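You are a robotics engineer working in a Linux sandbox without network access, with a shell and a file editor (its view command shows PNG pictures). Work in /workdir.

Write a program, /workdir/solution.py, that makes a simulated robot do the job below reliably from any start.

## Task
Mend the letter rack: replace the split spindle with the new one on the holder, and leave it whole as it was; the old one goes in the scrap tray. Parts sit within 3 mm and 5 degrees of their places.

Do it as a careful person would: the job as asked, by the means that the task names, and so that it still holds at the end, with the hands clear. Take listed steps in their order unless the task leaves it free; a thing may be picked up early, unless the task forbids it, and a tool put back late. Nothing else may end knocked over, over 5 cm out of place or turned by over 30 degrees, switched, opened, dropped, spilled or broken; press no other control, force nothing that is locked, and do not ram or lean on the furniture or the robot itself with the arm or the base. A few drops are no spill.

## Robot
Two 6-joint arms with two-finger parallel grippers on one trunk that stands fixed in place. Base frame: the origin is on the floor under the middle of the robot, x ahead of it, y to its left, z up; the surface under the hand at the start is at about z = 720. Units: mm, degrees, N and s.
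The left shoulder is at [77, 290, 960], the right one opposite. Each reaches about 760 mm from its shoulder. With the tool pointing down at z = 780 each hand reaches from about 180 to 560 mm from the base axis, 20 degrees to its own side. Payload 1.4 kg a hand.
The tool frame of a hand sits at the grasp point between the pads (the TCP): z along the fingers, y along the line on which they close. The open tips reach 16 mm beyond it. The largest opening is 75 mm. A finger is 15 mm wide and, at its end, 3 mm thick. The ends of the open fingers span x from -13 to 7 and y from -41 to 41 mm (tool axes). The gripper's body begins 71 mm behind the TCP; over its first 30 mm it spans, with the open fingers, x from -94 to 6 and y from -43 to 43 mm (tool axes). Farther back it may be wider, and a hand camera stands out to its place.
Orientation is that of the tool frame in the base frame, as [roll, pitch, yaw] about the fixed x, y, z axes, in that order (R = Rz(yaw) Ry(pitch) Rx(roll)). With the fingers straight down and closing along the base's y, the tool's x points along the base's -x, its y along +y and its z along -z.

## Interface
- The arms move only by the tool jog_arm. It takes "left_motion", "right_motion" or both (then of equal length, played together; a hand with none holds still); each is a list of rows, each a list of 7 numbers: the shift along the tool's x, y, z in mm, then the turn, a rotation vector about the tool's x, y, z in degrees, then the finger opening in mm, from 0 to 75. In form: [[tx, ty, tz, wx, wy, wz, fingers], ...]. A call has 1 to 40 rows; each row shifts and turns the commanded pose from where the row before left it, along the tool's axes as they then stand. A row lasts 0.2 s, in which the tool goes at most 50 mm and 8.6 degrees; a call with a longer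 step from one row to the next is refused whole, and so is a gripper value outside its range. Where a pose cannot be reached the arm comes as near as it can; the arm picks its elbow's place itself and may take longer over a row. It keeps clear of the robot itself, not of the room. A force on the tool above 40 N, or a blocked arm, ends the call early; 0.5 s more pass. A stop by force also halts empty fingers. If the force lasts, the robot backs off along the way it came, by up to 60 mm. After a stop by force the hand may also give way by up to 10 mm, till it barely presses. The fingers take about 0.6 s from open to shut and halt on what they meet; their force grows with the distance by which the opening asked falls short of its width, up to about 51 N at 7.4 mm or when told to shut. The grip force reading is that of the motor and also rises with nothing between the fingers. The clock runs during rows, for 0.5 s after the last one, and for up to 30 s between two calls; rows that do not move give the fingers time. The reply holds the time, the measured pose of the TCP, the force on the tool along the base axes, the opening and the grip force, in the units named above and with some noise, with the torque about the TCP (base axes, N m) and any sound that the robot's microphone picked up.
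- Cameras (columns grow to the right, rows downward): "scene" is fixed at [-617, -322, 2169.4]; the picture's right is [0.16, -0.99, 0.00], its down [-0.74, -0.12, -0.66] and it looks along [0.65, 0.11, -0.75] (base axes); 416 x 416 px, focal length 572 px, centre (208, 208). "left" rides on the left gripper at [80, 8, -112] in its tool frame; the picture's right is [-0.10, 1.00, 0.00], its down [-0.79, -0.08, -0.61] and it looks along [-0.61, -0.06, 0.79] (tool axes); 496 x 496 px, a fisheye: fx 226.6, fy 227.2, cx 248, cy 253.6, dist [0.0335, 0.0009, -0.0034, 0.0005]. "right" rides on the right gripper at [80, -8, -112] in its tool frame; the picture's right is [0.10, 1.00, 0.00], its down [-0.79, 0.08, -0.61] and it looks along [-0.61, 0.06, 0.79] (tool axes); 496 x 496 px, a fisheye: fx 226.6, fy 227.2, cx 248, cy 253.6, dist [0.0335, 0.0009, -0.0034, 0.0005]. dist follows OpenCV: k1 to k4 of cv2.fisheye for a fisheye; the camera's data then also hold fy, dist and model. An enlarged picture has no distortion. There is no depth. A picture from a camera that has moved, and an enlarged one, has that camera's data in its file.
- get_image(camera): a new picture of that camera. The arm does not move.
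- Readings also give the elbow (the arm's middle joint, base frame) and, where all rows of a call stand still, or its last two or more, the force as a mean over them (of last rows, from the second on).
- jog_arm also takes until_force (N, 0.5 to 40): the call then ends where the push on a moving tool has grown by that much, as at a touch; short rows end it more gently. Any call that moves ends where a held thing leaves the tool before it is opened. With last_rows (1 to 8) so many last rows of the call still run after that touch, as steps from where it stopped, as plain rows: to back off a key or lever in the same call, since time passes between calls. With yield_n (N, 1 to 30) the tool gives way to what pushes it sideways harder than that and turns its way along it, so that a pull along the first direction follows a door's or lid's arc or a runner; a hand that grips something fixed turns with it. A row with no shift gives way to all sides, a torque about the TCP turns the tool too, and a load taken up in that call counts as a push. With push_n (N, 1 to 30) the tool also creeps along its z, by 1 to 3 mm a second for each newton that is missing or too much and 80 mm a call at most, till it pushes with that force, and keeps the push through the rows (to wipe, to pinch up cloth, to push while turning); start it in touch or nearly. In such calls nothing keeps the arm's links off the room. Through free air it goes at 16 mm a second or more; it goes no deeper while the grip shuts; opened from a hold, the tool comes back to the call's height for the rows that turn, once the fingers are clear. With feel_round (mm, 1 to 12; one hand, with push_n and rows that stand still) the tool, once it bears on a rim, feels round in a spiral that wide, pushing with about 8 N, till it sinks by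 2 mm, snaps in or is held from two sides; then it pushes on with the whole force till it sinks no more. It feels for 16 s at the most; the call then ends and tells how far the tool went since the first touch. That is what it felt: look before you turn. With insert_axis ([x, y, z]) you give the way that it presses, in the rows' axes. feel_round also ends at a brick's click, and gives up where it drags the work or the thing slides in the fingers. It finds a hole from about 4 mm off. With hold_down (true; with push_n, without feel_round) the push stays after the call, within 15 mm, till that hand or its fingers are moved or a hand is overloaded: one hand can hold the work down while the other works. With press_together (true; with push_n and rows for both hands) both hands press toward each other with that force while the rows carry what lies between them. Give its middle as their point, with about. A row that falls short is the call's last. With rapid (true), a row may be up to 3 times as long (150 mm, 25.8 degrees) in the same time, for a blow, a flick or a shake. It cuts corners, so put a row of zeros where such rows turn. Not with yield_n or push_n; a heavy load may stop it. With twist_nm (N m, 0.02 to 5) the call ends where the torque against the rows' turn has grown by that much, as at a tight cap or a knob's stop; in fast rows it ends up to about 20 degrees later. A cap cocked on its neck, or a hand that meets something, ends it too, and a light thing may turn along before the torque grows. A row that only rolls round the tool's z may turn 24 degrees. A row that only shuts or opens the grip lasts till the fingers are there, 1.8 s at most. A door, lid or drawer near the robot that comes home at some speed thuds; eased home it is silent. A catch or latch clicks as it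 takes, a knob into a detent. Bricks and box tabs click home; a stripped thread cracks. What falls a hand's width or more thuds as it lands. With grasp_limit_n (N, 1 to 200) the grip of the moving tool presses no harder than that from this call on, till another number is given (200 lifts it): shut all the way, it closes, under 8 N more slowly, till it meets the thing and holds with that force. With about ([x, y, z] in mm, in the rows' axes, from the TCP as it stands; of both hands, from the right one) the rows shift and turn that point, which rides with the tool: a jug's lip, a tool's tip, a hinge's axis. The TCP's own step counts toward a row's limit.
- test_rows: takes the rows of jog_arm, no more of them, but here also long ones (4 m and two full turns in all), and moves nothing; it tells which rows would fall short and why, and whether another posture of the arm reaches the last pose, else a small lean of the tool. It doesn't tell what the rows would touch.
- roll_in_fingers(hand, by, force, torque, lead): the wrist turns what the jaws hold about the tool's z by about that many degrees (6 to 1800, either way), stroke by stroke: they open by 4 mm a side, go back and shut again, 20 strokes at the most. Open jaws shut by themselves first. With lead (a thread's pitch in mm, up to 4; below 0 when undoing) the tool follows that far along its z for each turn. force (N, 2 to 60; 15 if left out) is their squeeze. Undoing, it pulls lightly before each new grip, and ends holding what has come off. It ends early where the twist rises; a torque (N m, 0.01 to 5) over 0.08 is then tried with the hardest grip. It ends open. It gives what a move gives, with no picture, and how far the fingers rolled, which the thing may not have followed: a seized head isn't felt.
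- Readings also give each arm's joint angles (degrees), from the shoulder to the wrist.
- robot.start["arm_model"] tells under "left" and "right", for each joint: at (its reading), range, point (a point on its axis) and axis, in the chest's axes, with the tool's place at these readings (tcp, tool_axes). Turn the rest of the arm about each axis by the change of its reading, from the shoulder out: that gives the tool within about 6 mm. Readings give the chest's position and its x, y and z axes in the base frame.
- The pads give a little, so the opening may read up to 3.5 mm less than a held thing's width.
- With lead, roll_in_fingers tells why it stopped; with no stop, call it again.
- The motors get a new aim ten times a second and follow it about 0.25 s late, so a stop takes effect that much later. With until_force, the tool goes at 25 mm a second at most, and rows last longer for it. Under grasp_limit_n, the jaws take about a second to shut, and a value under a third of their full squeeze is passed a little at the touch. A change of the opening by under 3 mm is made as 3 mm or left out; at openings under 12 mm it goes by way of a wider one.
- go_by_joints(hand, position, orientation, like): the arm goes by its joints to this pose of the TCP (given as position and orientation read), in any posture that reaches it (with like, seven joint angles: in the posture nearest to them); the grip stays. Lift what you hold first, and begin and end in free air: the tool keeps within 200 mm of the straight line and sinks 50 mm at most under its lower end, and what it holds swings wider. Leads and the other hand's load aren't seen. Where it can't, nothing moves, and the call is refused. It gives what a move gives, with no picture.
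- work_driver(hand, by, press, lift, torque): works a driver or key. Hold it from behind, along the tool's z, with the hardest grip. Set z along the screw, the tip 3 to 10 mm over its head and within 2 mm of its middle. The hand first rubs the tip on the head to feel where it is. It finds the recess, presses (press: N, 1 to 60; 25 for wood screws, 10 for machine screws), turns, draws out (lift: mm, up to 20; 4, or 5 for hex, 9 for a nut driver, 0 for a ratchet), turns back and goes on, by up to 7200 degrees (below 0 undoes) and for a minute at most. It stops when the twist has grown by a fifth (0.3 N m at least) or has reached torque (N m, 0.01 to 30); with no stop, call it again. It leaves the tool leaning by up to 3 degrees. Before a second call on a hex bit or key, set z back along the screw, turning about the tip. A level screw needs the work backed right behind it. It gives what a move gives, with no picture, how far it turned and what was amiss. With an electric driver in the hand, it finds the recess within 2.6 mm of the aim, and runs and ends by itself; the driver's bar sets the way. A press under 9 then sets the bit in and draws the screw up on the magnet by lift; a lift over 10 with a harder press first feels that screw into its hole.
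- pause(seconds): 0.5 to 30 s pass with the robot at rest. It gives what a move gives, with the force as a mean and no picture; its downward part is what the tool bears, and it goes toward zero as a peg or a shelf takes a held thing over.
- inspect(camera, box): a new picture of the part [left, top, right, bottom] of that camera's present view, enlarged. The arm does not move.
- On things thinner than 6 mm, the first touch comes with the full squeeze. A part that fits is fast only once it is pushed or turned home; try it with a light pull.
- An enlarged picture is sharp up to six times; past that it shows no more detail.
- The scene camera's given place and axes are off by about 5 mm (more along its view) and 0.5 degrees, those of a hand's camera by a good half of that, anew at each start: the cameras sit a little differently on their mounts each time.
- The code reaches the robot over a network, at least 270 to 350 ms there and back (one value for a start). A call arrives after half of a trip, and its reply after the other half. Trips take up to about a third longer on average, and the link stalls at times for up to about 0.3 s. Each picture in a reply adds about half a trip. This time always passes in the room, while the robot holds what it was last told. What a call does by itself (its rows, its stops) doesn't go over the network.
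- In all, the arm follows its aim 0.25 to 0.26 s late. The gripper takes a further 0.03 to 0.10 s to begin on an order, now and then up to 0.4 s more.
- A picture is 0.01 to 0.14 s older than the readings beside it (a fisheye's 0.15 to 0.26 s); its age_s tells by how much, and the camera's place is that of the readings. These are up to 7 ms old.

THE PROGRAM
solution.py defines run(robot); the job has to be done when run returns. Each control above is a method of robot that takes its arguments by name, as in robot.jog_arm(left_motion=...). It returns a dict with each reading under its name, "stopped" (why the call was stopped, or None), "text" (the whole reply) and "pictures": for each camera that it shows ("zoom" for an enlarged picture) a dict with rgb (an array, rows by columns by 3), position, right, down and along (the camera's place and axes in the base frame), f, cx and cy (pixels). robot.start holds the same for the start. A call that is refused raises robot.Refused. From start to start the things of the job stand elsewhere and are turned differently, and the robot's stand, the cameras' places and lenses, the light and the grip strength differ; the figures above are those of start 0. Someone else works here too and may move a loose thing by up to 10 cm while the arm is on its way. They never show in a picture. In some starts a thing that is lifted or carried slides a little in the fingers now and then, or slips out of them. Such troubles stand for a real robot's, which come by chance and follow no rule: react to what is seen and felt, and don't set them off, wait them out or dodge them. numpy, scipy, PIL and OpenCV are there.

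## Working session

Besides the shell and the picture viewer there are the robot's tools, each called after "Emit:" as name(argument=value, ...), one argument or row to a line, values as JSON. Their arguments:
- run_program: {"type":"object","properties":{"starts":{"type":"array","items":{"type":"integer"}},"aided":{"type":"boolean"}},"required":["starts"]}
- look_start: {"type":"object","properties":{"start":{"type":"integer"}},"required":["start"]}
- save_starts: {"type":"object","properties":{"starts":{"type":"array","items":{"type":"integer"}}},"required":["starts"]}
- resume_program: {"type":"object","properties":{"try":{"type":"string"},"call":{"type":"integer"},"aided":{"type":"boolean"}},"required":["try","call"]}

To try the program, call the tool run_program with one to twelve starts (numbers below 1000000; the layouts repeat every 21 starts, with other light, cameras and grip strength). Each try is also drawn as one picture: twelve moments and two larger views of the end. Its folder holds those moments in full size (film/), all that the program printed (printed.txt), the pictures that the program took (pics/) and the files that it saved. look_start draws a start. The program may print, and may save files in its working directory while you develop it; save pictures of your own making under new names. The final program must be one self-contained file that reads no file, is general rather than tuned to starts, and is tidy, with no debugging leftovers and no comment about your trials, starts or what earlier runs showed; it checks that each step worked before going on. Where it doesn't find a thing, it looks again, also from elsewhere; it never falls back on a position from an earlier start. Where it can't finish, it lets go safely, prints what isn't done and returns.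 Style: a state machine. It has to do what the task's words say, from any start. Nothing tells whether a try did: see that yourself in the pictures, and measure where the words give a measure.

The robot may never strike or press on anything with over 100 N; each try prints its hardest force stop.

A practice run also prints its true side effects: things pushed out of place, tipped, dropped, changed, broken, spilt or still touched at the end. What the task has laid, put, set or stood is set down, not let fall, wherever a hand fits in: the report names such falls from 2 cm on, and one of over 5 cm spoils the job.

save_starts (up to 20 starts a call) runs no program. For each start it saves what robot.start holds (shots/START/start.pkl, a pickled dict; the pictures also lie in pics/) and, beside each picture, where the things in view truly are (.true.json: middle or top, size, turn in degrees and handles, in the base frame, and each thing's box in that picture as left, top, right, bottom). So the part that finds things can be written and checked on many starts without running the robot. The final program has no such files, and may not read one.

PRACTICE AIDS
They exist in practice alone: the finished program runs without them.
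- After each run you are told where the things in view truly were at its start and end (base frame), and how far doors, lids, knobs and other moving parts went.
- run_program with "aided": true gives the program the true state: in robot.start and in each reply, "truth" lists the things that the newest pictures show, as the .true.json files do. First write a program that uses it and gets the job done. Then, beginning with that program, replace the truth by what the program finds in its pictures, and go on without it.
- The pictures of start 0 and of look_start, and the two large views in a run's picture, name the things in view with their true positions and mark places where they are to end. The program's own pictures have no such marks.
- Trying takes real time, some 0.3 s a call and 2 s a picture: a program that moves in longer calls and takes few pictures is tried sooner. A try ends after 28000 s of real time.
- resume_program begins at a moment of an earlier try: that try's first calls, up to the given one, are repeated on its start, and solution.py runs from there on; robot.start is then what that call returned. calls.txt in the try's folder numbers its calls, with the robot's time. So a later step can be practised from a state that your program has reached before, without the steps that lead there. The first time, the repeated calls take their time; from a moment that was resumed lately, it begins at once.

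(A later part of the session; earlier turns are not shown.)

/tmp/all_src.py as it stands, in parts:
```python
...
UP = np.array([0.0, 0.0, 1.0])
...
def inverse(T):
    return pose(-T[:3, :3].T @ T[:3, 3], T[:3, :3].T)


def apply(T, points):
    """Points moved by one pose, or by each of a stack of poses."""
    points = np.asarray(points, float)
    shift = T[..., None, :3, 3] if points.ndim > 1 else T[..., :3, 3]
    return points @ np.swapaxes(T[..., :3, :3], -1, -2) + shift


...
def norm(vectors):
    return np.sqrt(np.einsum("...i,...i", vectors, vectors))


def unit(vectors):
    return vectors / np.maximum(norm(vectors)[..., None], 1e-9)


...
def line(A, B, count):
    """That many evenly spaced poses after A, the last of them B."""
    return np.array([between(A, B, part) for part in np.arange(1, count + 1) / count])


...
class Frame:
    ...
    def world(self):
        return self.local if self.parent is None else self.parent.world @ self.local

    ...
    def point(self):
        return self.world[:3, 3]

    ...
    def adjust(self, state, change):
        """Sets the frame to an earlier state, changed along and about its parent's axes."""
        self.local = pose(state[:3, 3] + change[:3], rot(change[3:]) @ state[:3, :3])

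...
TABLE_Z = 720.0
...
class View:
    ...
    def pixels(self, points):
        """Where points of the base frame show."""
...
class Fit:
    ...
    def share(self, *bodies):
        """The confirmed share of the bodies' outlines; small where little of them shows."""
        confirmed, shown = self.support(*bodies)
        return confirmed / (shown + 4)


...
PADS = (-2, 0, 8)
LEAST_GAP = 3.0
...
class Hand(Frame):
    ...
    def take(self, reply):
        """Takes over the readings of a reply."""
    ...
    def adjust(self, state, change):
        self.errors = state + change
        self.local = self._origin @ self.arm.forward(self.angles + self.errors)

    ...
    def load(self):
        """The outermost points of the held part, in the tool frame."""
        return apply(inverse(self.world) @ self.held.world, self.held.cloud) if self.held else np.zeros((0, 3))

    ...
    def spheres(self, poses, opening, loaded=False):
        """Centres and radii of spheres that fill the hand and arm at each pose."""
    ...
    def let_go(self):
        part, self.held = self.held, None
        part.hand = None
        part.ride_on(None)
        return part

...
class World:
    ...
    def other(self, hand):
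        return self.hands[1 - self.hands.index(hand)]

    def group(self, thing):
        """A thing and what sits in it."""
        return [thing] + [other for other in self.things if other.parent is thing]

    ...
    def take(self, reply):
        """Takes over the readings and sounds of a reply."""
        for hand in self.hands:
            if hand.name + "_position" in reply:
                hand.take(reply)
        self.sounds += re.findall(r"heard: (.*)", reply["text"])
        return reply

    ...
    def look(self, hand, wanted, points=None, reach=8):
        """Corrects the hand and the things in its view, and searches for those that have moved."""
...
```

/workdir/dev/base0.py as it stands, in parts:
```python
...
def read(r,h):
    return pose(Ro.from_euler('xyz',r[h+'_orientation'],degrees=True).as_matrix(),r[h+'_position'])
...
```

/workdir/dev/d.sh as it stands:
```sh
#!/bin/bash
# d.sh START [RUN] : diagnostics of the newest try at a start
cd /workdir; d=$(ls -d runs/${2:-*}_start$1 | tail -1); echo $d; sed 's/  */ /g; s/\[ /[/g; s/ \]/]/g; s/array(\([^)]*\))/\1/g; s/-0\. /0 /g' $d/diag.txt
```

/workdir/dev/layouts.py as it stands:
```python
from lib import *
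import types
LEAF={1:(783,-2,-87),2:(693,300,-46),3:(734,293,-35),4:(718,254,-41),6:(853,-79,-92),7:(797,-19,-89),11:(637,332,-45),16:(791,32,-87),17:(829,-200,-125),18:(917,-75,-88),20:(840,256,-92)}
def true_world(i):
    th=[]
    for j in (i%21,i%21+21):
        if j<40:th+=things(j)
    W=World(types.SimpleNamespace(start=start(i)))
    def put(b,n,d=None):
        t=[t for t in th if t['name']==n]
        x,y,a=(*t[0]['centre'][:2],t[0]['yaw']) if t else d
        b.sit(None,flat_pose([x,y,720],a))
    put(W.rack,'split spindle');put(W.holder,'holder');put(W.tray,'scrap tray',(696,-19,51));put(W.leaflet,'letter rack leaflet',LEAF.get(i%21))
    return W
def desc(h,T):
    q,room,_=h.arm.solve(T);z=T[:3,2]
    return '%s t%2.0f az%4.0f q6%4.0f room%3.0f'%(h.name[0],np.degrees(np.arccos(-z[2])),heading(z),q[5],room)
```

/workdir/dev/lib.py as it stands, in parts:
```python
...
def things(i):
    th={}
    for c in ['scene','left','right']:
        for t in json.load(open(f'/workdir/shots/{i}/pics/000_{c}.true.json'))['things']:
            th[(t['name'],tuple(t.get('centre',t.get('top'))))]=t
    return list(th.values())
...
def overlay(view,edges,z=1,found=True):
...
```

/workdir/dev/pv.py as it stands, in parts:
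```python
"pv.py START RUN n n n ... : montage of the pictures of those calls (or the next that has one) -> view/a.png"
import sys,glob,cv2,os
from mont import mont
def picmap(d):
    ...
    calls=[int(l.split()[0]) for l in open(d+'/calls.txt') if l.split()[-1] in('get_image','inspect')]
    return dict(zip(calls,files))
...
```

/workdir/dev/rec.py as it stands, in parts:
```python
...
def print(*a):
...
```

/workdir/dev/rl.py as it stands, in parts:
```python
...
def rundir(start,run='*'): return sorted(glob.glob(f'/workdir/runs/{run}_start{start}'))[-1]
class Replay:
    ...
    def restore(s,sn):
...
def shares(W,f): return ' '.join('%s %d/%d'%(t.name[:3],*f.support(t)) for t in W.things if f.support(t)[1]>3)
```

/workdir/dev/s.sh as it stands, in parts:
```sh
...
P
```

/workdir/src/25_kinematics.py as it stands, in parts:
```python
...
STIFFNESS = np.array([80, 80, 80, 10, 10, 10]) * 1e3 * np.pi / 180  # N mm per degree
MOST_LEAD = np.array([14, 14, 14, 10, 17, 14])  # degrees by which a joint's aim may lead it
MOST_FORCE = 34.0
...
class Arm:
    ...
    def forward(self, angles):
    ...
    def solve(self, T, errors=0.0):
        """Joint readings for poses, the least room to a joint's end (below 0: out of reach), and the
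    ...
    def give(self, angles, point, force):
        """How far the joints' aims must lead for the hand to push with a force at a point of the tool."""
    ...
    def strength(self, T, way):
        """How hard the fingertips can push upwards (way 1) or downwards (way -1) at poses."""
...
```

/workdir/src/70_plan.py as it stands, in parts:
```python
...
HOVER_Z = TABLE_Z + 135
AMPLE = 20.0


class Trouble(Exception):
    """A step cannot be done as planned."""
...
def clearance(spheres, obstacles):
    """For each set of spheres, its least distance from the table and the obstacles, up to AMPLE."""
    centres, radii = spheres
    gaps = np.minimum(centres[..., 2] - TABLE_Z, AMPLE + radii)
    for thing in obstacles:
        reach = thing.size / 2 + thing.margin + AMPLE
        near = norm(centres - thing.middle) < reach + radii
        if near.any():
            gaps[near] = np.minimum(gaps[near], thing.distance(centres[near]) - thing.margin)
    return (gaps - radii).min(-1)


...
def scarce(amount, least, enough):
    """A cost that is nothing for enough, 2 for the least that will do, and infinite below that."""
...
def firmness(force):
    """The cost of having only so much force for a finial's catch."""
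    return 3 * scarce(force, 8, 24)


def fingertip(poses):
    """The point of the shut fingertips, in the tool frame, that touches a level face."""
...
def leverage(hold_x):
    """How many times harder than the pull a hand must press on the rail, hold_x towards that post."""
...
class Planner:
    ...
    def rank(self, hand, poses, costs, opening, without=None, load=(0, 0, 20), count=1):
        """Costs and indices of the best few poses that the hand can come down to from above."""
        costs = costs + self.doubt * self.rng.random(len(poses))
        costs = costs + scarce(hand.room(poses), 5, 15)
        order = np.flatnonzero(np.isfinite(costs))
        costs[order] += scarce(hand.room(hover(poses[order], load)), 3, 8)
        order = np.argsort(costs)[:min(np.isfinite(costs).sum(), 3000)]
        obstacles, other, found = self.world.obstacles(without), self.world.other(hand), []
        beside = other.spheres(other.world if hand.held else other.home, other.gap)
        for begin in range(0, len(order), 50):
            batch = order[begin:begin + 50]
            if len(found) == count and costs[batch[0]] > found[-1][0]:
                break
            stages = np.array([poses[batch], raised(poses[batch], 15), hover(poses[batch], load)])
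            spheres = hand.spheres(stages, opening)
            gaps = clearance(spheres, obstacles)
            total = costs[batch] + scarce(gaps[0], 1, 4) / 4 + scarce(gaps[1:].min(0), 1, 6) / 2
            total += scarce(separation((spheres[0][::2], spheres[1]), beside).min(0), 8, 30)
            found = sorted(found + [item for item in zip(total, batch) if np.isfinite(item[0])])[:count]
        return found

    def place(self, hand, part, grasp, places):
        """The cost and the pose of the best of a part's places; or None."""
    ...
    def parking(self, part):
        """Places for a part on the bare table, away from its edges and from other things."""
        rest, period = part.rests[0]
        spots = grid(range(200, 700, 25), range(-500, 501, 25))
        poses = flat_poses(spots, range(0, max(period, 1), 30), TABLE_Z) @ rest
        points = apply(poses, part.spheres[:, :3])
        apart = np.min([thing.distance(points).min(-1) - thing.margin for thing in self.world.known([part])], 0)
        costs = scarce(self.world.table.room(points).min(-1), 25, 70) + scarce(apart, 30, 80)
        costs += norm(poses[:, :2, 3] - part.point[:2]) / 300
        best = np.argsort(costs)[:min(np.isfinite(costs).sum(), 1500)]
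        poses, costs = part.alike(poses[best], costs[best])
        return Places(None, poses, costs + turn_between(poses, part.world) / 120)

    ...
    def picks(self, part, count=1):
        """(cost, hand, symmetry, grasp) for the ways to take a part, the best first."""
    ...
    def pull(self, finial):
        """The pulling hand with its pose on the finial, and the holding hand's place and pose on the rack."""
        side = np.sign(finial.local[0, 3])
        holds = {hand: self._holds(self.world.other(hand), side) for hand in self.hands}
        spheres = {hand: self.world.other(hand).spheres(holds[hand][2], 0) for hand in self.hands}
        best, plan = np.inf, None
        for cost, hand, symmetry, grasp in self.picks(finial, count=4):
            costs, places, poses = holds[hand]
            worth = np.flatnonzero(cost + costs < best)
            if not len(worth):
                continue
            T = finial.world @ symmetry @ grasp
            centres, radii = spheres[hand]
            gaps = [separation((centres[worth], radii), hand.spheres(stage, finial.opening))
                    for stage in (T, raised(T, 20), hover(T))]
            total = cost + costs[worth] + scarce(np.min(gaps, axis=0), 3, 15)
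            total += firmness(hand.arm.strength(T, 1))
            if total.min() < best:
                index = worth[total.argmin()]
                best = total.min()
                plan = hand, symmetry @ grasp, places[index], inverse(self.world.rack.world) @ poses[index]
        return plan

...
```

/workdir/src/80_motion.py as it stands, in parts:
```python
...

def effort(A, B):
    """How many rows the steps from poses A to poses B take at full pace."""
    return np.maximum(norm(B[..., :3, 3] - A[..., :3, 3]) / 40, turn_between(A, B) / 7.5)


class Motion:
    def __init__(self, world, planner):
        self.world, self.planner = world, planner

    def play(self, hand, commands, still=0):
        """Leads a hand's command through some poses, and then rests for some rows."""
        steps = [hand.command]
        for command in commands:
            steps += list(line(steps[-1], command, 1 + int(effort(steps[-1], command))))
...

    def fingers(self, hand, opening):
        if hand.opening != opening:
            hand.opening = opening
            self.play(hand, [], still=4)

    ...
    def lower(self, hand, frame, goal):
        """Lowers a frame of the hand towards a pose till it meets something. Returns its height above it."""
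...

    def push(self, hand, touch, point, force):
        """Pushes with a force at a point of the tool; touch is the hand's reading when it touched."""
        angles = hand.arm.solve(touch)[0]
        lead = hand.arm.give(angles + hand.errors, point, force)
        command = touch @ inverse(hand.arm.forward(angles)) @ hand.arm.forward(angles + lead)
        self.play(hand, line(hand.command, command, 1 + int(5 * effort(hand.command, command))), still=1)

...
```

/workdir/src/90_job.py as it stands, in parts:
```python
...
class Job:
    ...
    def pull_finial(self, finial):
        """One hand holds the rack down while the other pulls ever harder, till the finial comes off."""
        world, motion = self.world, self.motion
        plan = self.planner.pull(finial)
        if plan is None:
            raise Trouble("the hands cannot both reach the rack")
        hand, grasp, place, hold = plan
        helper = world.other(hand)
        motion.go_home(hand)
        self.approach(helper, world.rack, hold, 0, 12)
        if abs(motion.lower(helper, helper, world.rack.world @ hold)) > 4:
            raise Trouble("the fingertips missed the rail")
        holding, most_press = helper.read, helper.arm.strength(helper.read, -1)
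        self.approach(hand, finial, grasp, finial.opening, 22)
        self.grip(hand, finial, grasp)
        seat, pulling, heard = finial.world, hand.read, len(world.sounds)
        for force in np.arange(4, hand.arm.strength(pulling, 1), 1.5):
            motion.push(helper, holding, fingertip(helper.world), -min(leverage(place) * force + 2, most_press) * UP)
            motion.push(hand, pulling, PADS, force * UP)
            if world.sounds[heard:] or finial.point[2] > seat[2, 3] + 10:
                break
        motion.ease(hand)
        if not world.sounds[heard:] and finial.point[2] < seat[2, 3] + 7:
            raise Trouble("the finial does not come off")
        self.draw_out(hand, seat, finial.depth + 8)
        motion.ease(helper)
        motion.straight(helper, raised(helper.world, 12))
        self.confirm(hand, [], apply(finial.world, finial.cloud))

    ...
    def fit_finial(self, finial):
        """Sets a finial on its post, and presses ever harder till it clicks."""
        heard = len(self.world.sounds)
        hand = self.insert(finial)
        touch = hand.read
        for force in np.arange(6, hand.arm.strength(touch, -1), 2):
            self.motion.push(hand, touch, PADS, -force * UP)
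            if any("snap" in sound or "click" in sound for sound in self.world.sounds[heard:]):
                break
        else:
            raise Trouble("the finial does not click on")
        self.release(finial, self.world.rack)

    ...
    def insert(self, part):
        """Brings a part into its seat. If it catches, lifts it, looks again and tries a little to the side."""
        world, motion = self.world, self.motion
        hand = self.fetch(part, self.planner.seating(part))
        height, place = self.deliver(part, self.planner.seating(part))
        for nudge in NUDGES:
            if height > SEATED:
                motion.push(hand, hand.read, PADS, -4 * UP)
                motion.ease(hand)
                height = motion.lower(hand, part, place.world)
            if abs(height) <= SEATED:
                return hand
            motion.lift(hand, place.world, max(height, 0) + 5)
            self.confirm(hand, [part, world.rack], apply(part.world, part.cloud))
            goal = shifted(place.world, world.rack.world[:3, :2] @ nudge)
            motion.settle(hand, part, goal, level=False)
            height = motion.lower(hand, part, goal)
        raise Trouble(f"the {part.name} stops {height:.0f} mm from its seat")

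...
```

```bash
cd /workdir
cd dev; python3 - <<'E'
from rl import *
for s,run in ((0,'020'),(3,'021'),(11,'021')):
    st,L,sn=pickle.load(open(rundir(s,run)+'/log.pkl','rb'))
    k=next(k for k,(n,kw,r) in enumerate(L) if 'left the tool' in r['text'])
    h='left' if 'left_motion' in L[k][1] else 'right'
    print(s,[(x['n'],x['kind']) for x in sn if x['kind'].isupper() and x['n']<k][-3:])
    for j in range(k-6,k+2):
        n,kw,r=L[j];print('  ',j+1,n,len(kw.get(h+'_motion',[])),r.get('clock'),r.get(h+'_position'),r.get(h+'_finger_gap'),[l for l in r['text'].split('\n') if l.startswith(('stopped','heard'))])
E
cd ..; bash dev/d.sh 3 021 | grep -v -E "push|settle" | cut -c1-190 | tail -48
```

```text
0 [(131, 'PARK'), (156, 'LIFT_RAIL'), (188, 'PARK')]
   184 jog_arm 1 255.8 [301.8, -3.2, 842.2] 19.2 []
   185 jog_arm 1 256.8 [301.7, -3.6, 845.5] 19.2 []
   186 jog_arm 1 257.9 [300.9, -3.9, 848.6] 19.2 []
   187 get_image 0 None None None []
   188 inspect 0 None None None []
   189 jog_arm 3 261.2 [299.6, -1.4, 871.9] 19.2 []
   190 jog_arm 40 265.3 [366.7, 41.3, 880.7] 0.0 ['stopped in row 18 (left hand): the held thing left the tool; the commanded pose is now the measured one']
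   191 jog_arm 2 266.5 [366.0, 40.7, 880.8] 0.0 []
3 [(406, 'FIT_FINIAL'), (413, 'SURVEY'), (421, 'FIT_FINIAL')]
   435 jog_arm 1 633.4 [485.4, -168.4, 747.5] 19.2 []
   436 jog_arm 1 634.4 [483.1, -168.7, 747.5] 19.2 []
   437 jog_arm 1 635.4 [483.8, -169.4, 750.5] 19.2 []
   438 jog_arm 1 636.4 [486.0, -169.0, 754.7] 19.2 []
   439 get_image 0 None None None []
   440 inspect 0 None None None []
   441 jog_arm 9 641.5 [483.7, -170.0, 877.2] 0.0 ['heard: thud', 'stopped in row 9 (right hand): the held thing left the tool; the commanded pose is now the measured one']
   442 jog_arm 0 642.7 [483.7, -170.0, 877.3] 0.0 []
11 [(134, 'PARK'), (166, 'LIFT_RAIL'), (193, 'PARK')]
   189 jog_arm 1 292.4 [458.8, -140.4, 838.2] 19.2 []
   190 jog_arm 1 293.4 [460.1, -140.8, 842.6] 19.2 []
   191 jog_arm 1 294.4 [459.2, -141.0, 844.7] 19.2 []
   192 get_image 0 None None None []
   193 inspect 0 None None None []
   194 jog_arm 3 297.9 [457.6, -141.1, 867.7] 19.2 []
   195 jog_arm 14 300.8 [413.5, -31.5, 876.2] 0.0 ['stopped in row 8 (right hand): the held thing left the tool; the commanded pose is now the measured one']
   196 jog_arm 0 302.0 [413.4, -31.6, 876.0] 0.0 []
FIT_FINIAL finial
 #393 travel r t0 az0 q6 14 room15 [475. -180. 875.] off [0.4 0.4 1.4]
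 #395 locate r finial ('0.96', 95, [474., -175., 720.], 1, 0)
 #395 look r d[1.3 -2.1 0.9] e[-0.9 1.1 -1.6 4.6 0.2 0.6] rac0.9 hol0.9 tra0.7 new0.8 rai0.9 fin0.3(6) spi0.9 spi0.9
 trouble: the finial is not to be seen where it was
SURVEY 
 #398 travel l t30 az0 q6 33 room20 [320. 140. 1060.] off [-0.4 0.5 -1.5]
 #400 travel r t30 az0 q6 33 room20 [320. -140. 1060.] off [1. -0.9 -1.2]
 #404 locate l rack ('0.79', 436, [455. , -13.4, 725.3], -79, 0)
 #405 locate r rack ('0.90', 519, [451.5, -14.3, 726.], -79, 0)
 #406 locate l finial ('0.78', 43, [476.8, -176.3, 720.], 1, 0)
 #406 survey [('rack', 449.0, -14.0, -79), ('hold', 585.0, -158.0, 154), ('tray', 384.0, 204.0, -46), ('leaf', 746.0, 282.0, -35)] [[0.9, 0.2, -0.4, 1.1, 1.6, 0.8], [-0.7, 1.4, -1.1, 4.2, 0.
FIT_FINIAL finial
 #407 travel l t30 az0 q6 -5 room22 [300. 320. 1060.] off [-0.3 0.1 0.9]
 #408 travel r t12 az-44 q6 60 room25 [474. -173. 875.] off [-0.6 1.4 2.3]
 #411 locate r finial ('0.95', 98, [473.8, -177.2, 720.], 0, 0)
 #411 look r d[0.2 1.3 4.] e[-0.6 0.9 -1.2 4.3 0.1 0.8] rac0.9 hol0.9 new0.6 rai0.8 fin0.2(3) spi0.8
 trouble: the finial is not to be seen where it was
SURVEY 
 #414 travel l t30 az0 q6 33 room20 [320. 140. 1060.] off [-1.1 0.5 -1.1]
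 #415 travel r t30 az0 q6 33 room20 [320. -140. 1060.] off [3.2 2. -0.2]
 #419 locate l rack ('0.84', 455, [448.5, -13.4, 719.6], -79, 0)
 #420 locate r rack ('0.88', 493, [448.7, -11.4, 724.6], -79, 0)
 #421 locate l finial ('0.77', 43, [476.6, -175.5, 720.], 0, 0)
 #421 survey [('rack', 450.0, -14.0, -79), ('hold', 586.0, -158.0, 153), ('tray', 384.0, 204.0, -46), ('leaf', 746.0, 282.0, -35)] [[0.9, 0.1, -0.3, 1. , 1.7, 0.8], [-0.6, 1.3, -0.8, 4. , 0.
FIT_FINIAL finial
 #422 travel l t30 az0 q6 -5 room22 [300. 320. 1060.] off [-0.2 0 0.9]
 #423 travel r t12 az30 q6 -13 room26 [473. -178. 875.] off [-0.2 0.8 1.4]
 #425 look r d[0.8 0.2 4.] e[-0.7 0.8 -0.9 4.2 0. 0.5] rac0.9 hol0.9 tra0.8 new0.6 rai0.8 fin0.7 fin0.7 spl0.7 spi0.7 spi0.7
 #428 look rz d[0.4 -0.1 -0.2] e[-0.8 0.8 -0.9 4.1 -0.1 0.4] rac0.8 hol0.8 tra0.9 new0.7 rai0.7 fin0.4 fin0.9 spl0.6 spi0.6 spi0.6
 #438 lift None gap 19.2 1:0.3/0.0/0 1:2.7/0.5/-3 4:2.2/0.6/-4 8:0.5/0.2/-3
 #440 look rz d[-0.1 -1.3 -0.7] e[-0.9 0.9 -1. 4.1 0 0.5] rac0.8 hol0.9 tra0.9 new0.7 rai0.5 fin0.9 spl0.7 spi0.6 spi0.6 held 132/141 grip [0.4 -0.1 0.8] [-0.3 -0.9 0.]
 #441 ['heard: thud', 'stopped in row 9 (right hand): the held thing left the tool; the commanded pose is now the measured one']
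 trouble: the finial slipped out
SURVEY 
 #444 travel l t30 az0 q6 33 room20 [320. 140. 1060.] off [-1.5 0.4 0.7]
 #445 travel r t30 az0 q6 33 room20 [320. -140. 1060.] off [1.2 0.9 -0.7]
 #448 locate l rack ('0.82', 437, [449.4, -14. , 720.], -79, 0)
 #449 locate r rack ('0.91', 523, [449.6, -12.6, 723.8], -79, 0)
 #450 locate l finial ('0.51', 28, [458. , -152.2, 728.5], 130, 82)
 #450 survey [('rack', 449.0, -14.0, -79), ('hold', 586.0, -158.0, 153), ('tray', 385.0, 205.0, -46), ('leaf', 746.0, 282.0, -35)] [[0.9, 0.1, -0.3, 1. , 1.7, 0.9], [-0.9, 1.1, -0.6, 3.9, 0.
FIT_FINIAL finial
 trouble: no hand can take the finial
FIT_FINIAL finial
 trouble: no hand can take the finial
 #455 travel l t30 az0 q6 -5 room22 [300. 320. 1060.] off [0.3 -0.3 -0.3]
 #456 travel r t30 az0 q6 -5 room22 [300. -320. 1060.] off [-1.3 -0.8 1.]
calls 456 cpu 79 clock 666.5
```

```bash
cd /workdir/dev; cat lk.py; cat > t_c.py <<'E'
from rl import *
ims=[]
for st,n in ((3,394),(3,409),(5,41),(6,463),(18,19)):
    R=Replay(st,'021');sn=[x for x in R.snaps if x['kind']=='look' and x['n']<=n][-1];a=R.restore(sn);W=R.W
    f=W.look(*a);print(st,sn['n'],[t.name for t in a[1]],a[2] is not None,shares(W,f))
    v=f.edges[-1].view;t=a[1][0];c=v.pixels(t.middle).astype(int);r=45 if t.name=='finial' and a[2] is None else 240
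    im=overlay(v,f.edges,4);c=np.clip(c,r,496-r)*4;ims.append(cv2.resize(im[c[1]-4*r:c[1]+4*r,c[0]-4*r:c[0]+4*r],(400,400),interpolation=cv2.INTER_AREA))
cv2.imwrite('../view/a.png',np.hstack(ims))
E
python3 t_c.py; cd ..; bash dev/d.sh 5 021 | grep -B4 "not to be seen" | cut -c1-200;  bash dev/d.sh 6 021 | grep -B4 "not to be seen" | cut -c1-200;  bash dev/d.sh 18 021 | grep -B4 "not to be seen" | cut -c1-200
```

```text
"lk.py START RUN n... : replays the looks that end at calls n, overlays -> view/a.png"
from rl import *
R=Replay(int(sys.argv[1]),sys.argv[2]);ims=[];S=int(os.environ.get('S',450))
for n in map(int,sys.argv[3:]):
    hand,wanted,points=R.at(n,'look');p=hand.point;f=R.W.look(hand,wanted,points)
    print(n,hand.point-p,shares(R.W,f),hand.held and (hand.grip.local[:3,3]-PADS,rotvec(hand.grip.local)))
    vs=list(dict.fromkeys(e.view for e in f.edges))
    for v in (vs if os.environ.get('W') else vs[-1:]):ims.append(cv2.resize(overlay(v,f.edges,2),(S,S),interpolation=cv2.INTER_AREA))
cv2.imwrite('../view/a.png',mont(ims,min(3,len(ims))));print('ok')
3 393 ['finial'] False rac 146/153 hol 39/41 tra 27/35 new 24/27 rai 45/48 fin 5/6 fin 7/21 spi 24/24 spi 25/25
3 409 ['finial'] False rac 97/102 hol 46/50 new 16/21 rai 21/22 fin 7/26 spi 23/24
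5 40 ['finial'] False rac 4/89 hol 25/34 tra 13/17 new 18/22 rai 7/45 fin 2/24 fin 3/31 spi 1/5
6 462 ['finial'] False rac 101/132 tra 107/119 new 15/20 rai 26/31 fin 7/22 spl 54/58 spi 17/20 spi 13/17
18 18 ['rack'] False rac 38/136 rai 29/117 fin 18/38 fin 19/59 spl 3/7 spi 2/6 spi 1/13
 #38 lower 0.2 gap 0.0 9:1.1/0.2/0 7:1.1/0.3/0 5:0.3/0.2/1 2:1.7/0.2/0 1:1.1/0.2/1 0:0.9/0.3/4 -0:1.0/0.2/6
 #39 travel r t26 az96 q6 79 room19 [491. -66. 873.] off [1.8 -1.3 3.9]
 #42 locate r holder ('0.53', 144, [431.8, -298.1, 720.], 34, 0)
 #42 look r d[-0.8 0.2 -1.] e[-0.1 0.3 0.2 1. -0.5 -0.5] rac0.0 hol0.7(9) tra0.6 new0.7 rai0.1 fin0.1 fin0.1
 trouble: the finial is not to be seen where it was
 #460 travel r t30 az0 q6 -5 room22 [300. -320. 1060.] off [2.7 -0.4 1.7]
 #461 travel l t0 az-91 q6 -59 room25 [426. 129. 875.] off [1. 0.6 2.6]
 #464 locate l finial ('0.95', 97, [425.8, 129.5, 720.], 1, 0)
 #464 look l d[1.3 -1.1 -0.5] e[-0.8 0.3 -0.9 0.7 -0.3 -3.2] rac0.7 tra0.9 new0.6 rai0.7 fin0.3(3) spl0.9 spi0.7 spi0.6
 trouble: the finial is not to be seen where it was
PULL_FINIAL finial
 #18 travel r t70 az105 q6 -81 room9 [490. 214. 862.] off [3.7 -1.4 4.9]
 #20 locate r rack None
 #20 look r d[7.3 -8.6 -7.2] e[-0.1 0 0.2 2. 1.2 -3.7] rac0.3 rai0.2 fin0.4 fin0.3 spi0.1
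 trouble: the rack is not to be seen where it was
```

View /workdir/view/a.png

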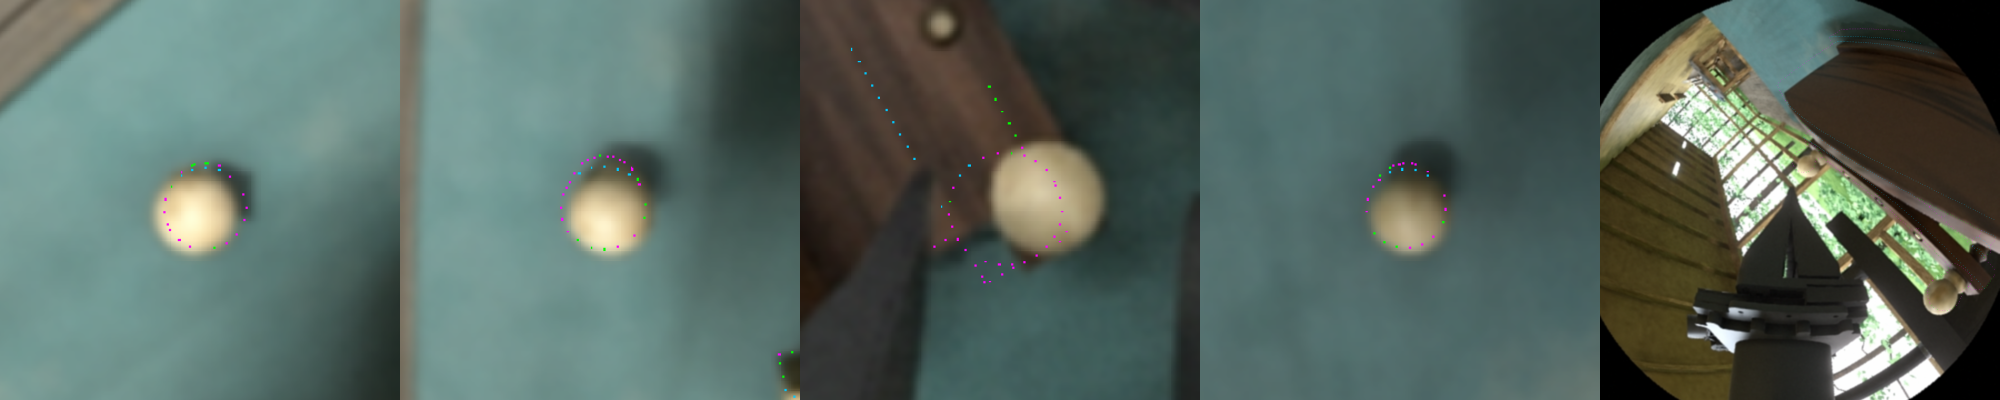

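```bash
cd /workdir; bash dev/s.sh 021 6 8 9 10 11 | cut -c1-330; for s in 9 11; do bash dev/d.sh $s 021 | awk '/FIT_FINIAL/{f=1} f' | grep -E "lower|travel|FIT|push|snap|settle" | cut -c1-250 | grep -v "push . -\(8\|1.\|2.\) " | tail -26; done
```

```text
021_start6 pullf [-0.6] <pop> -17N park [-1.0] pullf [0.5] <pop> -17N park [-0.3] liftr park [-0.5] scrap [1.5] fits [-0.6] fitr [0.2] fitf [0.7] <snap> -14N fitf 
   !!#464 the finial is not to be seen where it was
   fitf [7.6] [7.5] [7.0] [0.5] <snap> -8N calls 548 cpu 82 clock 808.6
021_start8 pullf [0.6] <pop> 14N park [-0.8] pullf [-2.1] <pop> 16N park [-0.6] liftr park [-1.2] scrap [1.3] fits [-1.0] fitr [-0.4] fitf [0.9] <snap> -22N fitf [2.0] <snap> -22N calls 519 cpu 73 clock 713.7
021_start9 pullf [0.3] <pop> 8N park [0.6] pullf [0.7] <pop> 13N park [-1.4] liftr park [0.8] scrap [-1.7] fits [-1.1] fitr [1.6] fitf [7.6] [7.1] [0.6] <snap> -18N fitf [1.9] <snap> -12N calls 518 cpu 75 clock 708.0
021_start10 pullf [-0.4] <pop> 10N park [-0.2] pullf [0.2] <pop> -15N park [-1.4] liftr park [-1.1] scrap [0.6] fits [0.1] fitr [-0.3] fitf [1.6] <snap> -12N fitf [0.2] <snap> -16N calls 501 cpu 71 clock 692.4
021_start11 pullf [-1.2] <pop> -17N park [1.3] pullf [-0.8] <pop> -15N park [-5.9] liftr park <stopped in row 8 (right hand): the held thing left the tool;> 
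   !!#195 the rail slipped out
   scrap [-1.2] fits [-0.2] fitr [-0.7] fitf [17.0] [7.4] [0.1] <snap> -14N fitf [0.5] <snap> -12N calls 487 cpu 71 clock 707.4
FIT_FINIAL finial
 #392 travel r t0 az-98 q6 103 room15 [350. -98. 875.] off [0.2 0.7 -1.]
 #399 settle 2 [0.5 -0.4 25.2] [0.2 -0.2 -0.2]
 #403 settle 3 [0. 0 0.] [0.1 0.1 -0.1]
 #411 travel r t0 az-143 q6 92 room22 [438. -77. 879.] off [-0.5 1.5 2.4]
 #418 settle 3 [0.4 0 25.7] [-0.2 0.1 0.1]
 #429 lower 7.6 gap 19.5 25:1.0/0.1/4 22:0.1/0.2/4 19:0.3/0.2/3 17:0.2/0.2/4 15:0.4/0.2/4 12:0.5/0.2/4 9:0.3/0.2/4 8:1.4/0.2/5 8:0.5/0.2/7 7:0.5/0.0/9 0:0.7/0.2/12
 #430 push r -4 moved [-0.1 -1.3 -0.2] F [-0.6 1. 2.6] 19.5
 #435 lower 7.1 gap 19.5 7:0.5/0.3/2 8:0.8/0.4/5 7:0.9/0.4/7 7:0.5/0.5/10
 #444 settle 2 [-0.1 -0.4 14.7] [-0.2 0.3 0.]
 #455 lower 0.6 gap 19.5 13:0.7/0.4/-1 12:1.5/0.1/1 9:0.9/0.1/1 9:1.2/0.2/3 7:0.9/0.3/4 -1:0.6/0.2/5 -3:0.5/0.0/5 1:0.6/0.4/5 1:0.6/0.4/8 1:0.6/0.4/10 -0:0.5/0.0/12
 #456 push r -6 moved [-0.3 -1.1 -0.3] F [-1.1 -0.8 5.3] 19.5
 #462 ['heard: snap']
FIT_FINIAL finial
 #469 travel r t30 az0 q6 -5 room22 [300. -320. 1060.] off [1.7 -0.9 0.3]
 #470 travel l t0 az61 q6 -25 room33 [271. 79. 875.] off [-0.2 1.9 1.2]
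 #478 settle 3 [0.6 -0.3 22.1] [0.2 0. -0.]
 #480 settle 1 [0.3 0. 0.7] [0. -0.1 -0.1]
 #488 travel l t0 az30 q6 -28 room21 [381. 59. 879.] off [-1.9 -0.9 0.7]
 #494 settle 2 [-0.2 -0.3 25.7] [0.4 0.2 -0.1]
 #507 lower 1.9 gap 19.5 24:0.5/0.5/2 22:0.9/0.2/2 18:0.8/0.5/2 14:0.3/0.1/-0 13:0.6/0.3/1 11:0.5/0.3/2 9:0.2/0.3/2 7:0.1/0.4/3 5:0.3/0.4/3 2:0.3/0.4/3 2:0.3/0.4/5 2:0.1/0.5/8 -0:1.1/0.0/10
 #508 push l -6 moved [0.2 0.1 0.2] F [2.5 -0.3 6.] 19.5
 #511 ['heard: snap']
 #518 travel l t30 az0 q6 -5 room22 [300. 320. 1060.] off [3.6 -0.9 0.6]
FIT_FINIAL finial
 #369 travel r t0 az-128 q6 103 room15 [528. -273. 875.] off [0.3 1.8 2.7]
 #377 settle 3 [0.3 -0.2 22.5] [0. -0.2 -0.3]
 #380 settle 2 [0.2 -0.3 -0.4] [0.1 -0.3 -0.3]
 #390 travel r t1 az-66 q6 -99 room11 [532. -157. 877.] off [0.1 -1.1 1.3]
 #395 settle 1 [0.5 -0.1 20.2] [-0.1 0.3 -0.1]
 #398 lower 17.0 gap 19.2 17:2.1/0.6/-3 17:1.0/0.3/-1 17:1.1/0.0/2
 #399 push r -4 moved [-4.8 0.3 -9.7] F [2. 0.3 3.3] 19.2
 #405 lower 7.4 gap 19.2 7:3.4/0.9/2 8:2.4/0.4/5 7:2.4/0.7/8 7:3.1/0.8/9 1:1.3/0.2/12
 #417 settle 4 [0.3 0.2 16.1] [-0.2 0. -0.1]
 #427 lower 0.1 gap 19.2 15:1.0/0.3/1 12:0.1/0.2/1 10:1.0/0.3/1 10:2.0/0.5/4 6:0.9/0.3/2 3:0.5/0.3/2 2:0.2/0.4/3 0:0.1/0.4/4 1:0.3/0.7/6 -0:0.3/0.0/9
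 #428 push r -6 moved [-0.9 1. -0.8] F [0.2 -0.2 5.5] 19.2
 #432 ['heard: snap']
FIT_FINIAL finial
 #439 travel r t0 az-11 q6 -12 room29 [301. -51. 875.] off [-0.9 -0.2 -0.7]
 #444 settle 1 [0.2 0.6 22.5] [0.1 -0.2 0.2]
 #448 settle 3 [0. -0.4 -0.] [0 -0.2 -0.2]
 #457 travel r t1 az66 q6 -29 room27 [385. -121. 878.] off [-0.8 3.7 2.]
 #462 settle 1 [0.2 0.4 26.6] [-0.2 0 0.]
 #476 lower 0.5 gap 19.2 25:0.3/0.2/3 23:0.3/0.2/4 20:1.1/0.3/4 18:0.7/0.2/4 15:1.8/0.4/4 12:0.6/0.2/3 10:0.8/0.2/3 8:1.1/0.2/4 7:0.7/0.2/6 5:0.9/0.4/6 1:1.0/0.4/5 1:0.7/0.4/7 1:0.2/0.4/9 -0:0.3/0.0/12
 #477 push r -6 moved [-0.5 0.6 -0.2] F [0. 0.3 4.8] 19.2
 #480 ['heard: snap']
 #487 travel r t30 az0 q6 -5 room22 [300. -320. 1060.] off [2.9 1.1 -0.4]
```

```bash
cd /workdir; cp -r src /tmp/src_021; python3 - <<'E'
import re
def sub(f,a,b,n=1):
    s=open(f).read();assert s.count(a)==n,(f,a,s.count(a));open(f,'w').write(s.replace(a,b))
f='src/25_kinematics.py'
sub(f,"MOST_LEAD = np.array([14, 14, 14, 10, 17, 14])  # degrees by which a joint's aim may lead it","MOST_LEAD = 24.0  # degrees by which a joint's aim may lead it")
f='src/80_motion.py'
s=open(f).read()
a=s.index('class Motion:');b=s.index('    def fingers(')
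s=s[:a]+'''class Push:
    """A hand's push on what it touches now: at a point of the tool, upwards (way 1) or downwards (way -1)."""

    def __init__(self, hand, point, way):
        self.hand, self.force = hand, 0.0
        self.angles = hand.arm.solve(hand.read)[0]
        self.origin = hand.read @ inverse(hand.arm.forward(self.angles))
        self.lead = hand.arm.give(self.angles + hand.errors, point, way * UP)
        self.most = hand.arm.strength(hand.read, way)
        self.softness = norm((self.commands([1.0])[0] - hand.read)[:3, 3])

    def commands(self, forces):
        return self.origin @ self.hand.arm.forward(self.angles + np.outer(np.minimum(forces, self.most), self.lead))


class Motion:
    def __init__(self, world, planner):
        self.world, self.planner = world, planner

    def _jog(self, steps):
        """Leads each of some hands' commands through its poses, one to a row."""
        rows = {hand.name + "_motion": hand.rows(poses) for hand, poses in steps.items()}
        reply = self.world.take(self.world.robot.jog_arm(**rows))
        halted = reply["stopped"] or ("out of reach" in reply["text"] and "a pose is out of reach")
        if halted:
            self.world.take(self.world.robot.pause(seconds=1))
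        for hand in self.world.hands:
            if "now the measured one" in reply["text"] or (halted and hand in steps):
                hand.command = hand.read
            elif hand in steps:
                hand.command = steps[hand][-1]
        for hand in self.world.hands:
            if hand.held and hand.gap < LEAST_GAP:
                part = hand.let_go()
                part.known = False
                raise Trouble(f"the {part.name} slipped out")
        if halted:
            raise Trouble(halted)

    def play(self, hand, commands, still=0):
        """Leads a hand's command through some poses, and then rests for some rows."""
        steps = [hand.command]
        for command in commands:
            steps += list(line(steps[-1], command, 1 + int(effort(steps[-1], command))))
        steps = steps[1:] + steps[-1:] * still
        room = hand.arm.solve(np.array([hand.command, *steps]))[1]
        if room.min() < min(1.0, room[0] - 0.5):
            raise Trouble("a pose is out of reach")
        for begin in range(0, len(steps), 40):
            self._jog({hand: steps[begin:begin + 40]})

'''+s[b:]
a=s.index('    def push(')
s=s[:a]+'''    def press(self, forces):
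        """Raises some pushes together to their forces for a moment, then eases them to what can last."""
        lead = max(push.softness * min(force, push.most) for push, force in forces.items())
        count, lasting = 3 + int(lead / 25), min(1.0, LASTING_LEAD / lead)
        steps = {}
        for push, force in forces.items():
            ramps = [np.linspace(push.force, force, count)[1:], [force] * 2]
            ramps += [np.linspace(force, lasting * force, count)[1:]] if lasting < 1 else []
            steps[push.hand], push.force = push.commands(np.concatenate(ramps)), lasting * force
        self._jog(steps)

    def ease(self, hand):
        """Stops pushing."""
        self.play(hand, line(hand.command, hand.read, 1 + int(5 * effort(hand.command, hand.read))), still=1)


'''
s=s.replace('''

def effort(A, B):''','''
LASTING_LEAD = 55.0  # mm by which a command may lead its hand when a call ends


def effort(A, B):''')
open(f,'w').write(s)

f='src/90_job.py'
sub(f,'''        if abs(motion.lower(helper, helper, world.rack.world @ hold)) > 4:
            raise Trouble("the fingertips missed the rail")
        holding, most_press = helper.read, helper.arm.strength(helper.read, -1)
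''','''        if abs(motion.lower(helper, helper, world.rack.world @ hold)) > 7:
            raise Trouble("the fingertips missed the rail")
        holding = Push(helper, fingertip(helper.world), -1)
''')
sub(f,'''        seat, pulling, heard = finial.world, hand.read, len(world.sounds)
        for force in np.arange(4, hand.arm.strength(pulling, 1), 1.5):
            motion.push(helper, holding, fingertip(helper.world), -min(leverage(place) * force + 2, most_press) * UP)
            motion.push(hand, pulling, PADS, force * UP)
''','''        seat, pulling, heard = finial.world, Push(hand, PADS, 1), len(world.sounds)
        for force in np.arange(5, pulling.most, 2):
            motion.press({holding: leverage(place) * force + 2, pulling: force})
''')
sub(f,'''        touch = hand.read
        for force in np.arange(6, hand.arm.strength(touch, -1), 2):
            self.motion.push(hand, touch, PADS, -force * UP)
''','''        pressing = Push(hand, PADS, -1)
        for force in np.arange(7, pressing.most, 2.5):
            self.motion.press({pressing: force})
''')
sub(f,"motion.push(hand, hand.read, PADS, -4 * UP)","motion.press({Push(hand, PADS, -1): 4})")

f='src/70_plan.py'
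sub(f,"gaps = np.minimum(centres[..., 2] - TABLE_Z, AMPLE + radii)","gaps = np.minimum(centres[..., 2] - TABLE_Z + BRUSH, AMPLE + radii)")
sub(f,"AMPLE = 20.0\n","AMPLE = 20.0\nBRUSH = 3.0  # the fingertips may brush the table\n")
sub(f,'''    return 3 * scarce(force, 8, 24)''','''    return 3 * scarce(force, 12, 28)''')
sub(f,'''        best, plan = np.inf, None
        for cost, hand, symmetry, grasp in self.picks(finial, count=4):
            costs, places, poses = holds[hand]
            worth''','''        best, plan, parking = np.inf, None, self.parking(finial)
        for cost, hand, symmetry, grasp in self.picks(finial, count=4):
            T = finial.world @ symmetry @ grasp
            cost += firmness(hand.arm.strength(T, 1)) + hand.arm.give(hand.arm.solve(T)[0], PADS, UP)[3] ** 2 * 4
            costs, places, poses = holds[hand]
            worth''')
sub(f,'''            T = finial.world @ symmetry @ grasp
            centres, radii = spheres[hand]''','''            centres, radii = spheres[hand]''')
sub(f,'''            total += firmness(hand.arm.strength(T, 1))
            if total.min() < best:''','''            if total.min() < best and self.place(hand, finial, symmetry @ grasp, parking):''')
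sub(f,'''        costs += norm(poses[:, :2, 3] - part.point[:2]) / 300
''','''        away = (poses[:, :3, 3] - part.point) * [1, 1, 0]
        costs += norm(away) / 300 + 0.5 * (1 + unit(away) @ self.world.rack.world[:3, 1])
''')
sub(f,'''"""Places for a part on the bare table, away from its edges and from other things."""''','''"""Places for a part on the bare table, away from its edges and other things, best before the rack."""''')
sub(f,'''        costs = costs + scarce(hand.room(poses), 5, 15)
''','''        costs = costs + scarce(hand.room(poses), 5, 15)
        costs += scarce(poses[:, 2, :3] @ hand.camera.local[:3, 3], -120, 40)
''')
E
cat > dev/t_hold.py <<'E'
from layouts import *
import time
for i in range(21):
    W=true_world(i);W.table.bare[:]=1;P=Planner(W);out='%2d'%i;t=time.time()
    for f in W.finials:
        p=P.pull(f)
        if p:
            h=p[0];o=W.other(h);T=f.world@p[1];H=W.rack.world@p[3]
            out+=' | %s S%2.0f x%3.0f %s cam%3.0f cap%2.0f'%(desc(h,T),h.arm.strength(T,1),p[2],desc(o,H),H[2,:3]@o.camera.local[:3,3],(o.arm.strength(H,-1)-1)/leverage(p[2]))
        else: out+=' none'
    print(out,'%.0fs'%(time.time()-t))
E
cd dev; python3 t_hold.py
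```

```text
 0 | l t26 az-109 q6  73 room 44 S34 x 18 r t22 az 105 q6  27 room 34 cam100 cap22 | r t12 az 123 q6  88 room 30 S34 x 18 l t22 az -90 q6  43 room 40 cam100 cap22 4s
 1 | r t37 az  51 q6 -21 room 18 S34 x 18 l t70 az  -0 q6  25 room 11 cam-37 cap18 | r t16 az  74 q6 -23 room 28 S34 x 56 l t70 az -90 q6  63 room 13 cam 31 cap29 1s
 2 | l t24 az-122 q6  87 room 31 S34 x 18 r t34 az  75 q6   8 room 42 cam 57 cap22 | r t12 az -17 q6  46 room 29 S34 x 56 l t70 az   0 q6 -53 room 29 cam 45 cap29 3s
 3 | l t12 az-108 q6  94 room 24 S34 x 18 r t22 az  90 q6  31 room 16 cam100 cap22 | r t12 az 102 q6  96 room 22 S34 x 56 l t46 az -75 q6  54 room 30 cam 71 cap29 2s
 4 | l t 0 az   0 q6 101 room 17 S34 x 18 r t34 az  90 q6  17 room 35 cam 88 cap22 | r t12 az -18 q6  35 room 28 S34 x 56 l t70 az   0 q6 -54 room 15 cam 46 cap29 2s
 5 | r t24 az 104 q6  92 room 16 S34 x 18 l t34 az -90 q6  33 room 19 cam 88 cap22 | l t16 az-111 q6  62 room 28 S34 x 18 r t34 az 105 q6  12 room 21 cam 88 cap22 3s
 6 | l t 0 az   0 q6  95 room 17 S34 x 56 r t46 az  75 q6  56 room 16 cam 72 cap29 | r t24 az  94 q6 107 room 11 S34 x 56 l t46 az -75 q6  44 room 24 cam 72 cap29 1s
 7 | l t12 az -91 q6 106 room 12 S34 x 56 r t46 az  75 q6  53 room 23 cam 71 cap29 | r t 0 az   0 q6 101 room 13 S34 x 56 l t46 az -75 q6  49 room 26 cam 73 cap29 1s
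 8 | l t24 az-104 q6  92 room 26 S34 x 56 r t34 az  75 q6  55 room 32 cam 88 cap29 | r t 0 az   0 q6  94 room 24 S34 x 18 l t34 az-105 q6  17 room 30 cam 88 cap22 3s
 9 | l t24 az-112 q6  90 room 28 S34 x 18 r t22 az  60 q6  23 room 31 cam 80 cap22 | r t 0 az   0 q6  92 room 26 S34 x 56 l t46 az -75 q6  56 room 36 cam 72 cap29 3s
10 | l t24 az-113 q6  83 room 32 S34 x 18 r t22 az  60 q6  24 room 27 cam 80 cap22 | r t24 az  97 q6 103 room 15 S34 x 56 l t46 az -75 q6  55 room 38 cam 72 cap29 3s
11 | l t24 az-120 q6 102 room 13 S34 x 18 r t34 az  90 q6  10 room 30 cam 87 cap22 | r t 0 az   0 q6 -99 room 16 S34 x 18 l t70 az   0 q6 -13 room 18 cam-10 cap22 2s
12 | l t24 az-101 q6  97 room 21 S34 x 56 r t34 az  75 q6  57 room 36 cam 87 cap29 | r t12 az 109 q6 102 room 16 S34 x 18 l t22 az-105 q6  22 room 30 cam101 cap22 3s
13 | l t12 az-115 q6  86 room 30 S34 x 18 r t22 az  90 q6  34 room 20 cam100 cap22 | r t12 az 110 q6  92 room 26 S34 x 18 l t22 az -90 q6  33 room 21 cam101 cap22 2s
14 | l t12 az-118 q6  89 room 16 S34 x 18 r t22 az  90 q6  24 room 17 cam100 cap22 | r t 0 az   0 q6  89 room 20 S34 x 56 l t46 az -75 q6  57 room 21 cam 72 cap29 2s
15 | r t24 az  89 q6 105 room 13 S34 x 18 l t34 az -75 q6  48 room 15 cam 88 cap22 | l t12 az-121 q6  90 room 20 S34 x 18 r t34 az  90 q6  24 room 21 cam 88 cap22 2s
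16 | r t10 az -14 q6 -38 room 17 S34 x 56 l t70 az  15 q6 -35 room 21 cam 45 cap25 | r t12 az  91 q6  93 room 25 S34 x 56 l t46 az -75 q6  64 room 18 cam 72 cap29 2s
17 | l t 0 az   0 q6  95 room 14 S34 x 18 r t70 az  -0 q6 -15 room 10 cam-10 cap22 | r t26 az  96 q6  97 room 14 S34 x 18 l t22 az -60 q6   3 room 25 cam 80 cap22 1s
18 | l t12 az -98 q6  78 room 25 S34 x 18 r t58 az  15 q6 -60 room 12 cam 66 cap22 | l t10 az  22 q6 -36 room 22 S34 x 56 r t70 az   0 q6 -57 room 23 cam 45 cap29 1s
19 | r t12 az 124 q6  93 room 25 S34 x 18 l t58 az -90 q6 -11 room 35 cam  6 cap22 | l t24 az-101 q6  98 room 14 S34 x 18 r t58 az  -0 q6  -9 room 36 cam 16 cap22 4s
20 | l t24 az -83 q6  92 room 26 S34 x 56 r t58 az  75 q6  26 room 13 cam  6 cap23 | l t10 az  22 q6 -35 room 19 S34 x 56 r t70 az   0 q6 -57 room 26 cam 46 cap29 1s
```

```bash
cd /workdir; cat > dev/t_looks.py <<'E'
"t_looks.py RUN starts... : replays all looks; env P=deg perturbs the hand"
from rl import *
import time
run=sys.argv[1];P=float(os.environ.get('P',0));rng=np.random.default_rng(1);bad=tot=0;t0=time.process_time();dev=[]
for st in map(int,sys.argv[2:]):
    R=Replay(st,run);W=R.W
    for i,sn in enumerate(R.snaps):
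        if sn['kind']!='look' or (P and i%3):continue
        hand,wanted,points=R.restore(sn)
        if P:
            f=W.look(hand,wanted,points);ref=[apply(inverse(hand.world),t.middle) for t in wanted];R.restore(sn)
            hand.adjust(hand.errors,rng.normal(size=6)*P*np.array([.4,.4,.4,1,1,1]))
        f=W.look(hand,wanted,points);tot+=1
        sh=[max(f.share(t),f.share(*W.group(t.root))) for t in wanted]
        d=max([norm(apply(inverse(hand.world),t.middle)-r) for t,r in zip(wanted,ref)]+[0]) if P else 0;dev.append(d)
        if min(sh+[1])<0.5 or d>2.5:bad+=1;print(st,sn['n'],hand.name[0],'z' if points is not None else '',[t.name for t in wanted],np.round(sh,2),'d%.1f'%d,shares(W,f)[:100])
print('bad',bad,'of',tot,'cpu/look %.2f'%((time.process_time()-t0)/tot),np.percentile(dev,[50,90]))
E
cd dev; (python3 t_looks.py 021 3 5 6 18 1 > /tmp/a.txt & python3 t_looks.py 021 4 8 9 11 17 20 > /tmp/b.txt; wait); cat /tmp/a.txt /tmp/b.txt
```

```text
3 388 r  ['finial'] [0.44] d0.0 rac 74/99 hol 63/64 new 8/9 rai 9/9 fin 12/23 spi 7/7
3 393 r  ['finial'] [0.28] d0.0 rac 146/153 hol 39/41 tra 27/35 new 24/27 rai 45/48 fin 5/6 fin 7/21 spi 24/24 spi 25/25
3 409 r  ['finial'] [0.23] d0.0 rac 97/102 hol 46/50 new 16/21 rai 21/22 fin 7/26 spi 23/24
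5 40 r  ['finial'] [0.09] d0.0 rac 4/89 hol 25/34 tra 13/17 new 18/22 rai 7/45 fin 2/24 fin 3/31 spi 1/5
6 462 l  ['finial'] [0.27] d0.0 rac 101/132 tra 107/119 new 15/20 rai 26/31 fin 7/22 spl 54/58 spi 17/20 spi 13/17
18 18 r  ['rack'] [0.29] d0.0 rac 38/136 rai 29/117 fin 18/38 fin 19/59 spl 3/7 spi 2/6 spi 1/13
18 35 r  ['rack'] [0.32] d0.0 rac 37/139 rai 73/119 fin 5/37 fin 8/55 spl 0/6 spi 1/6 spi 0/16
bad 7 of 160 cpu/look 1.16 [0. 0.]
bad 0 of 211 cpu/look 1.07 [0. 0.]
```

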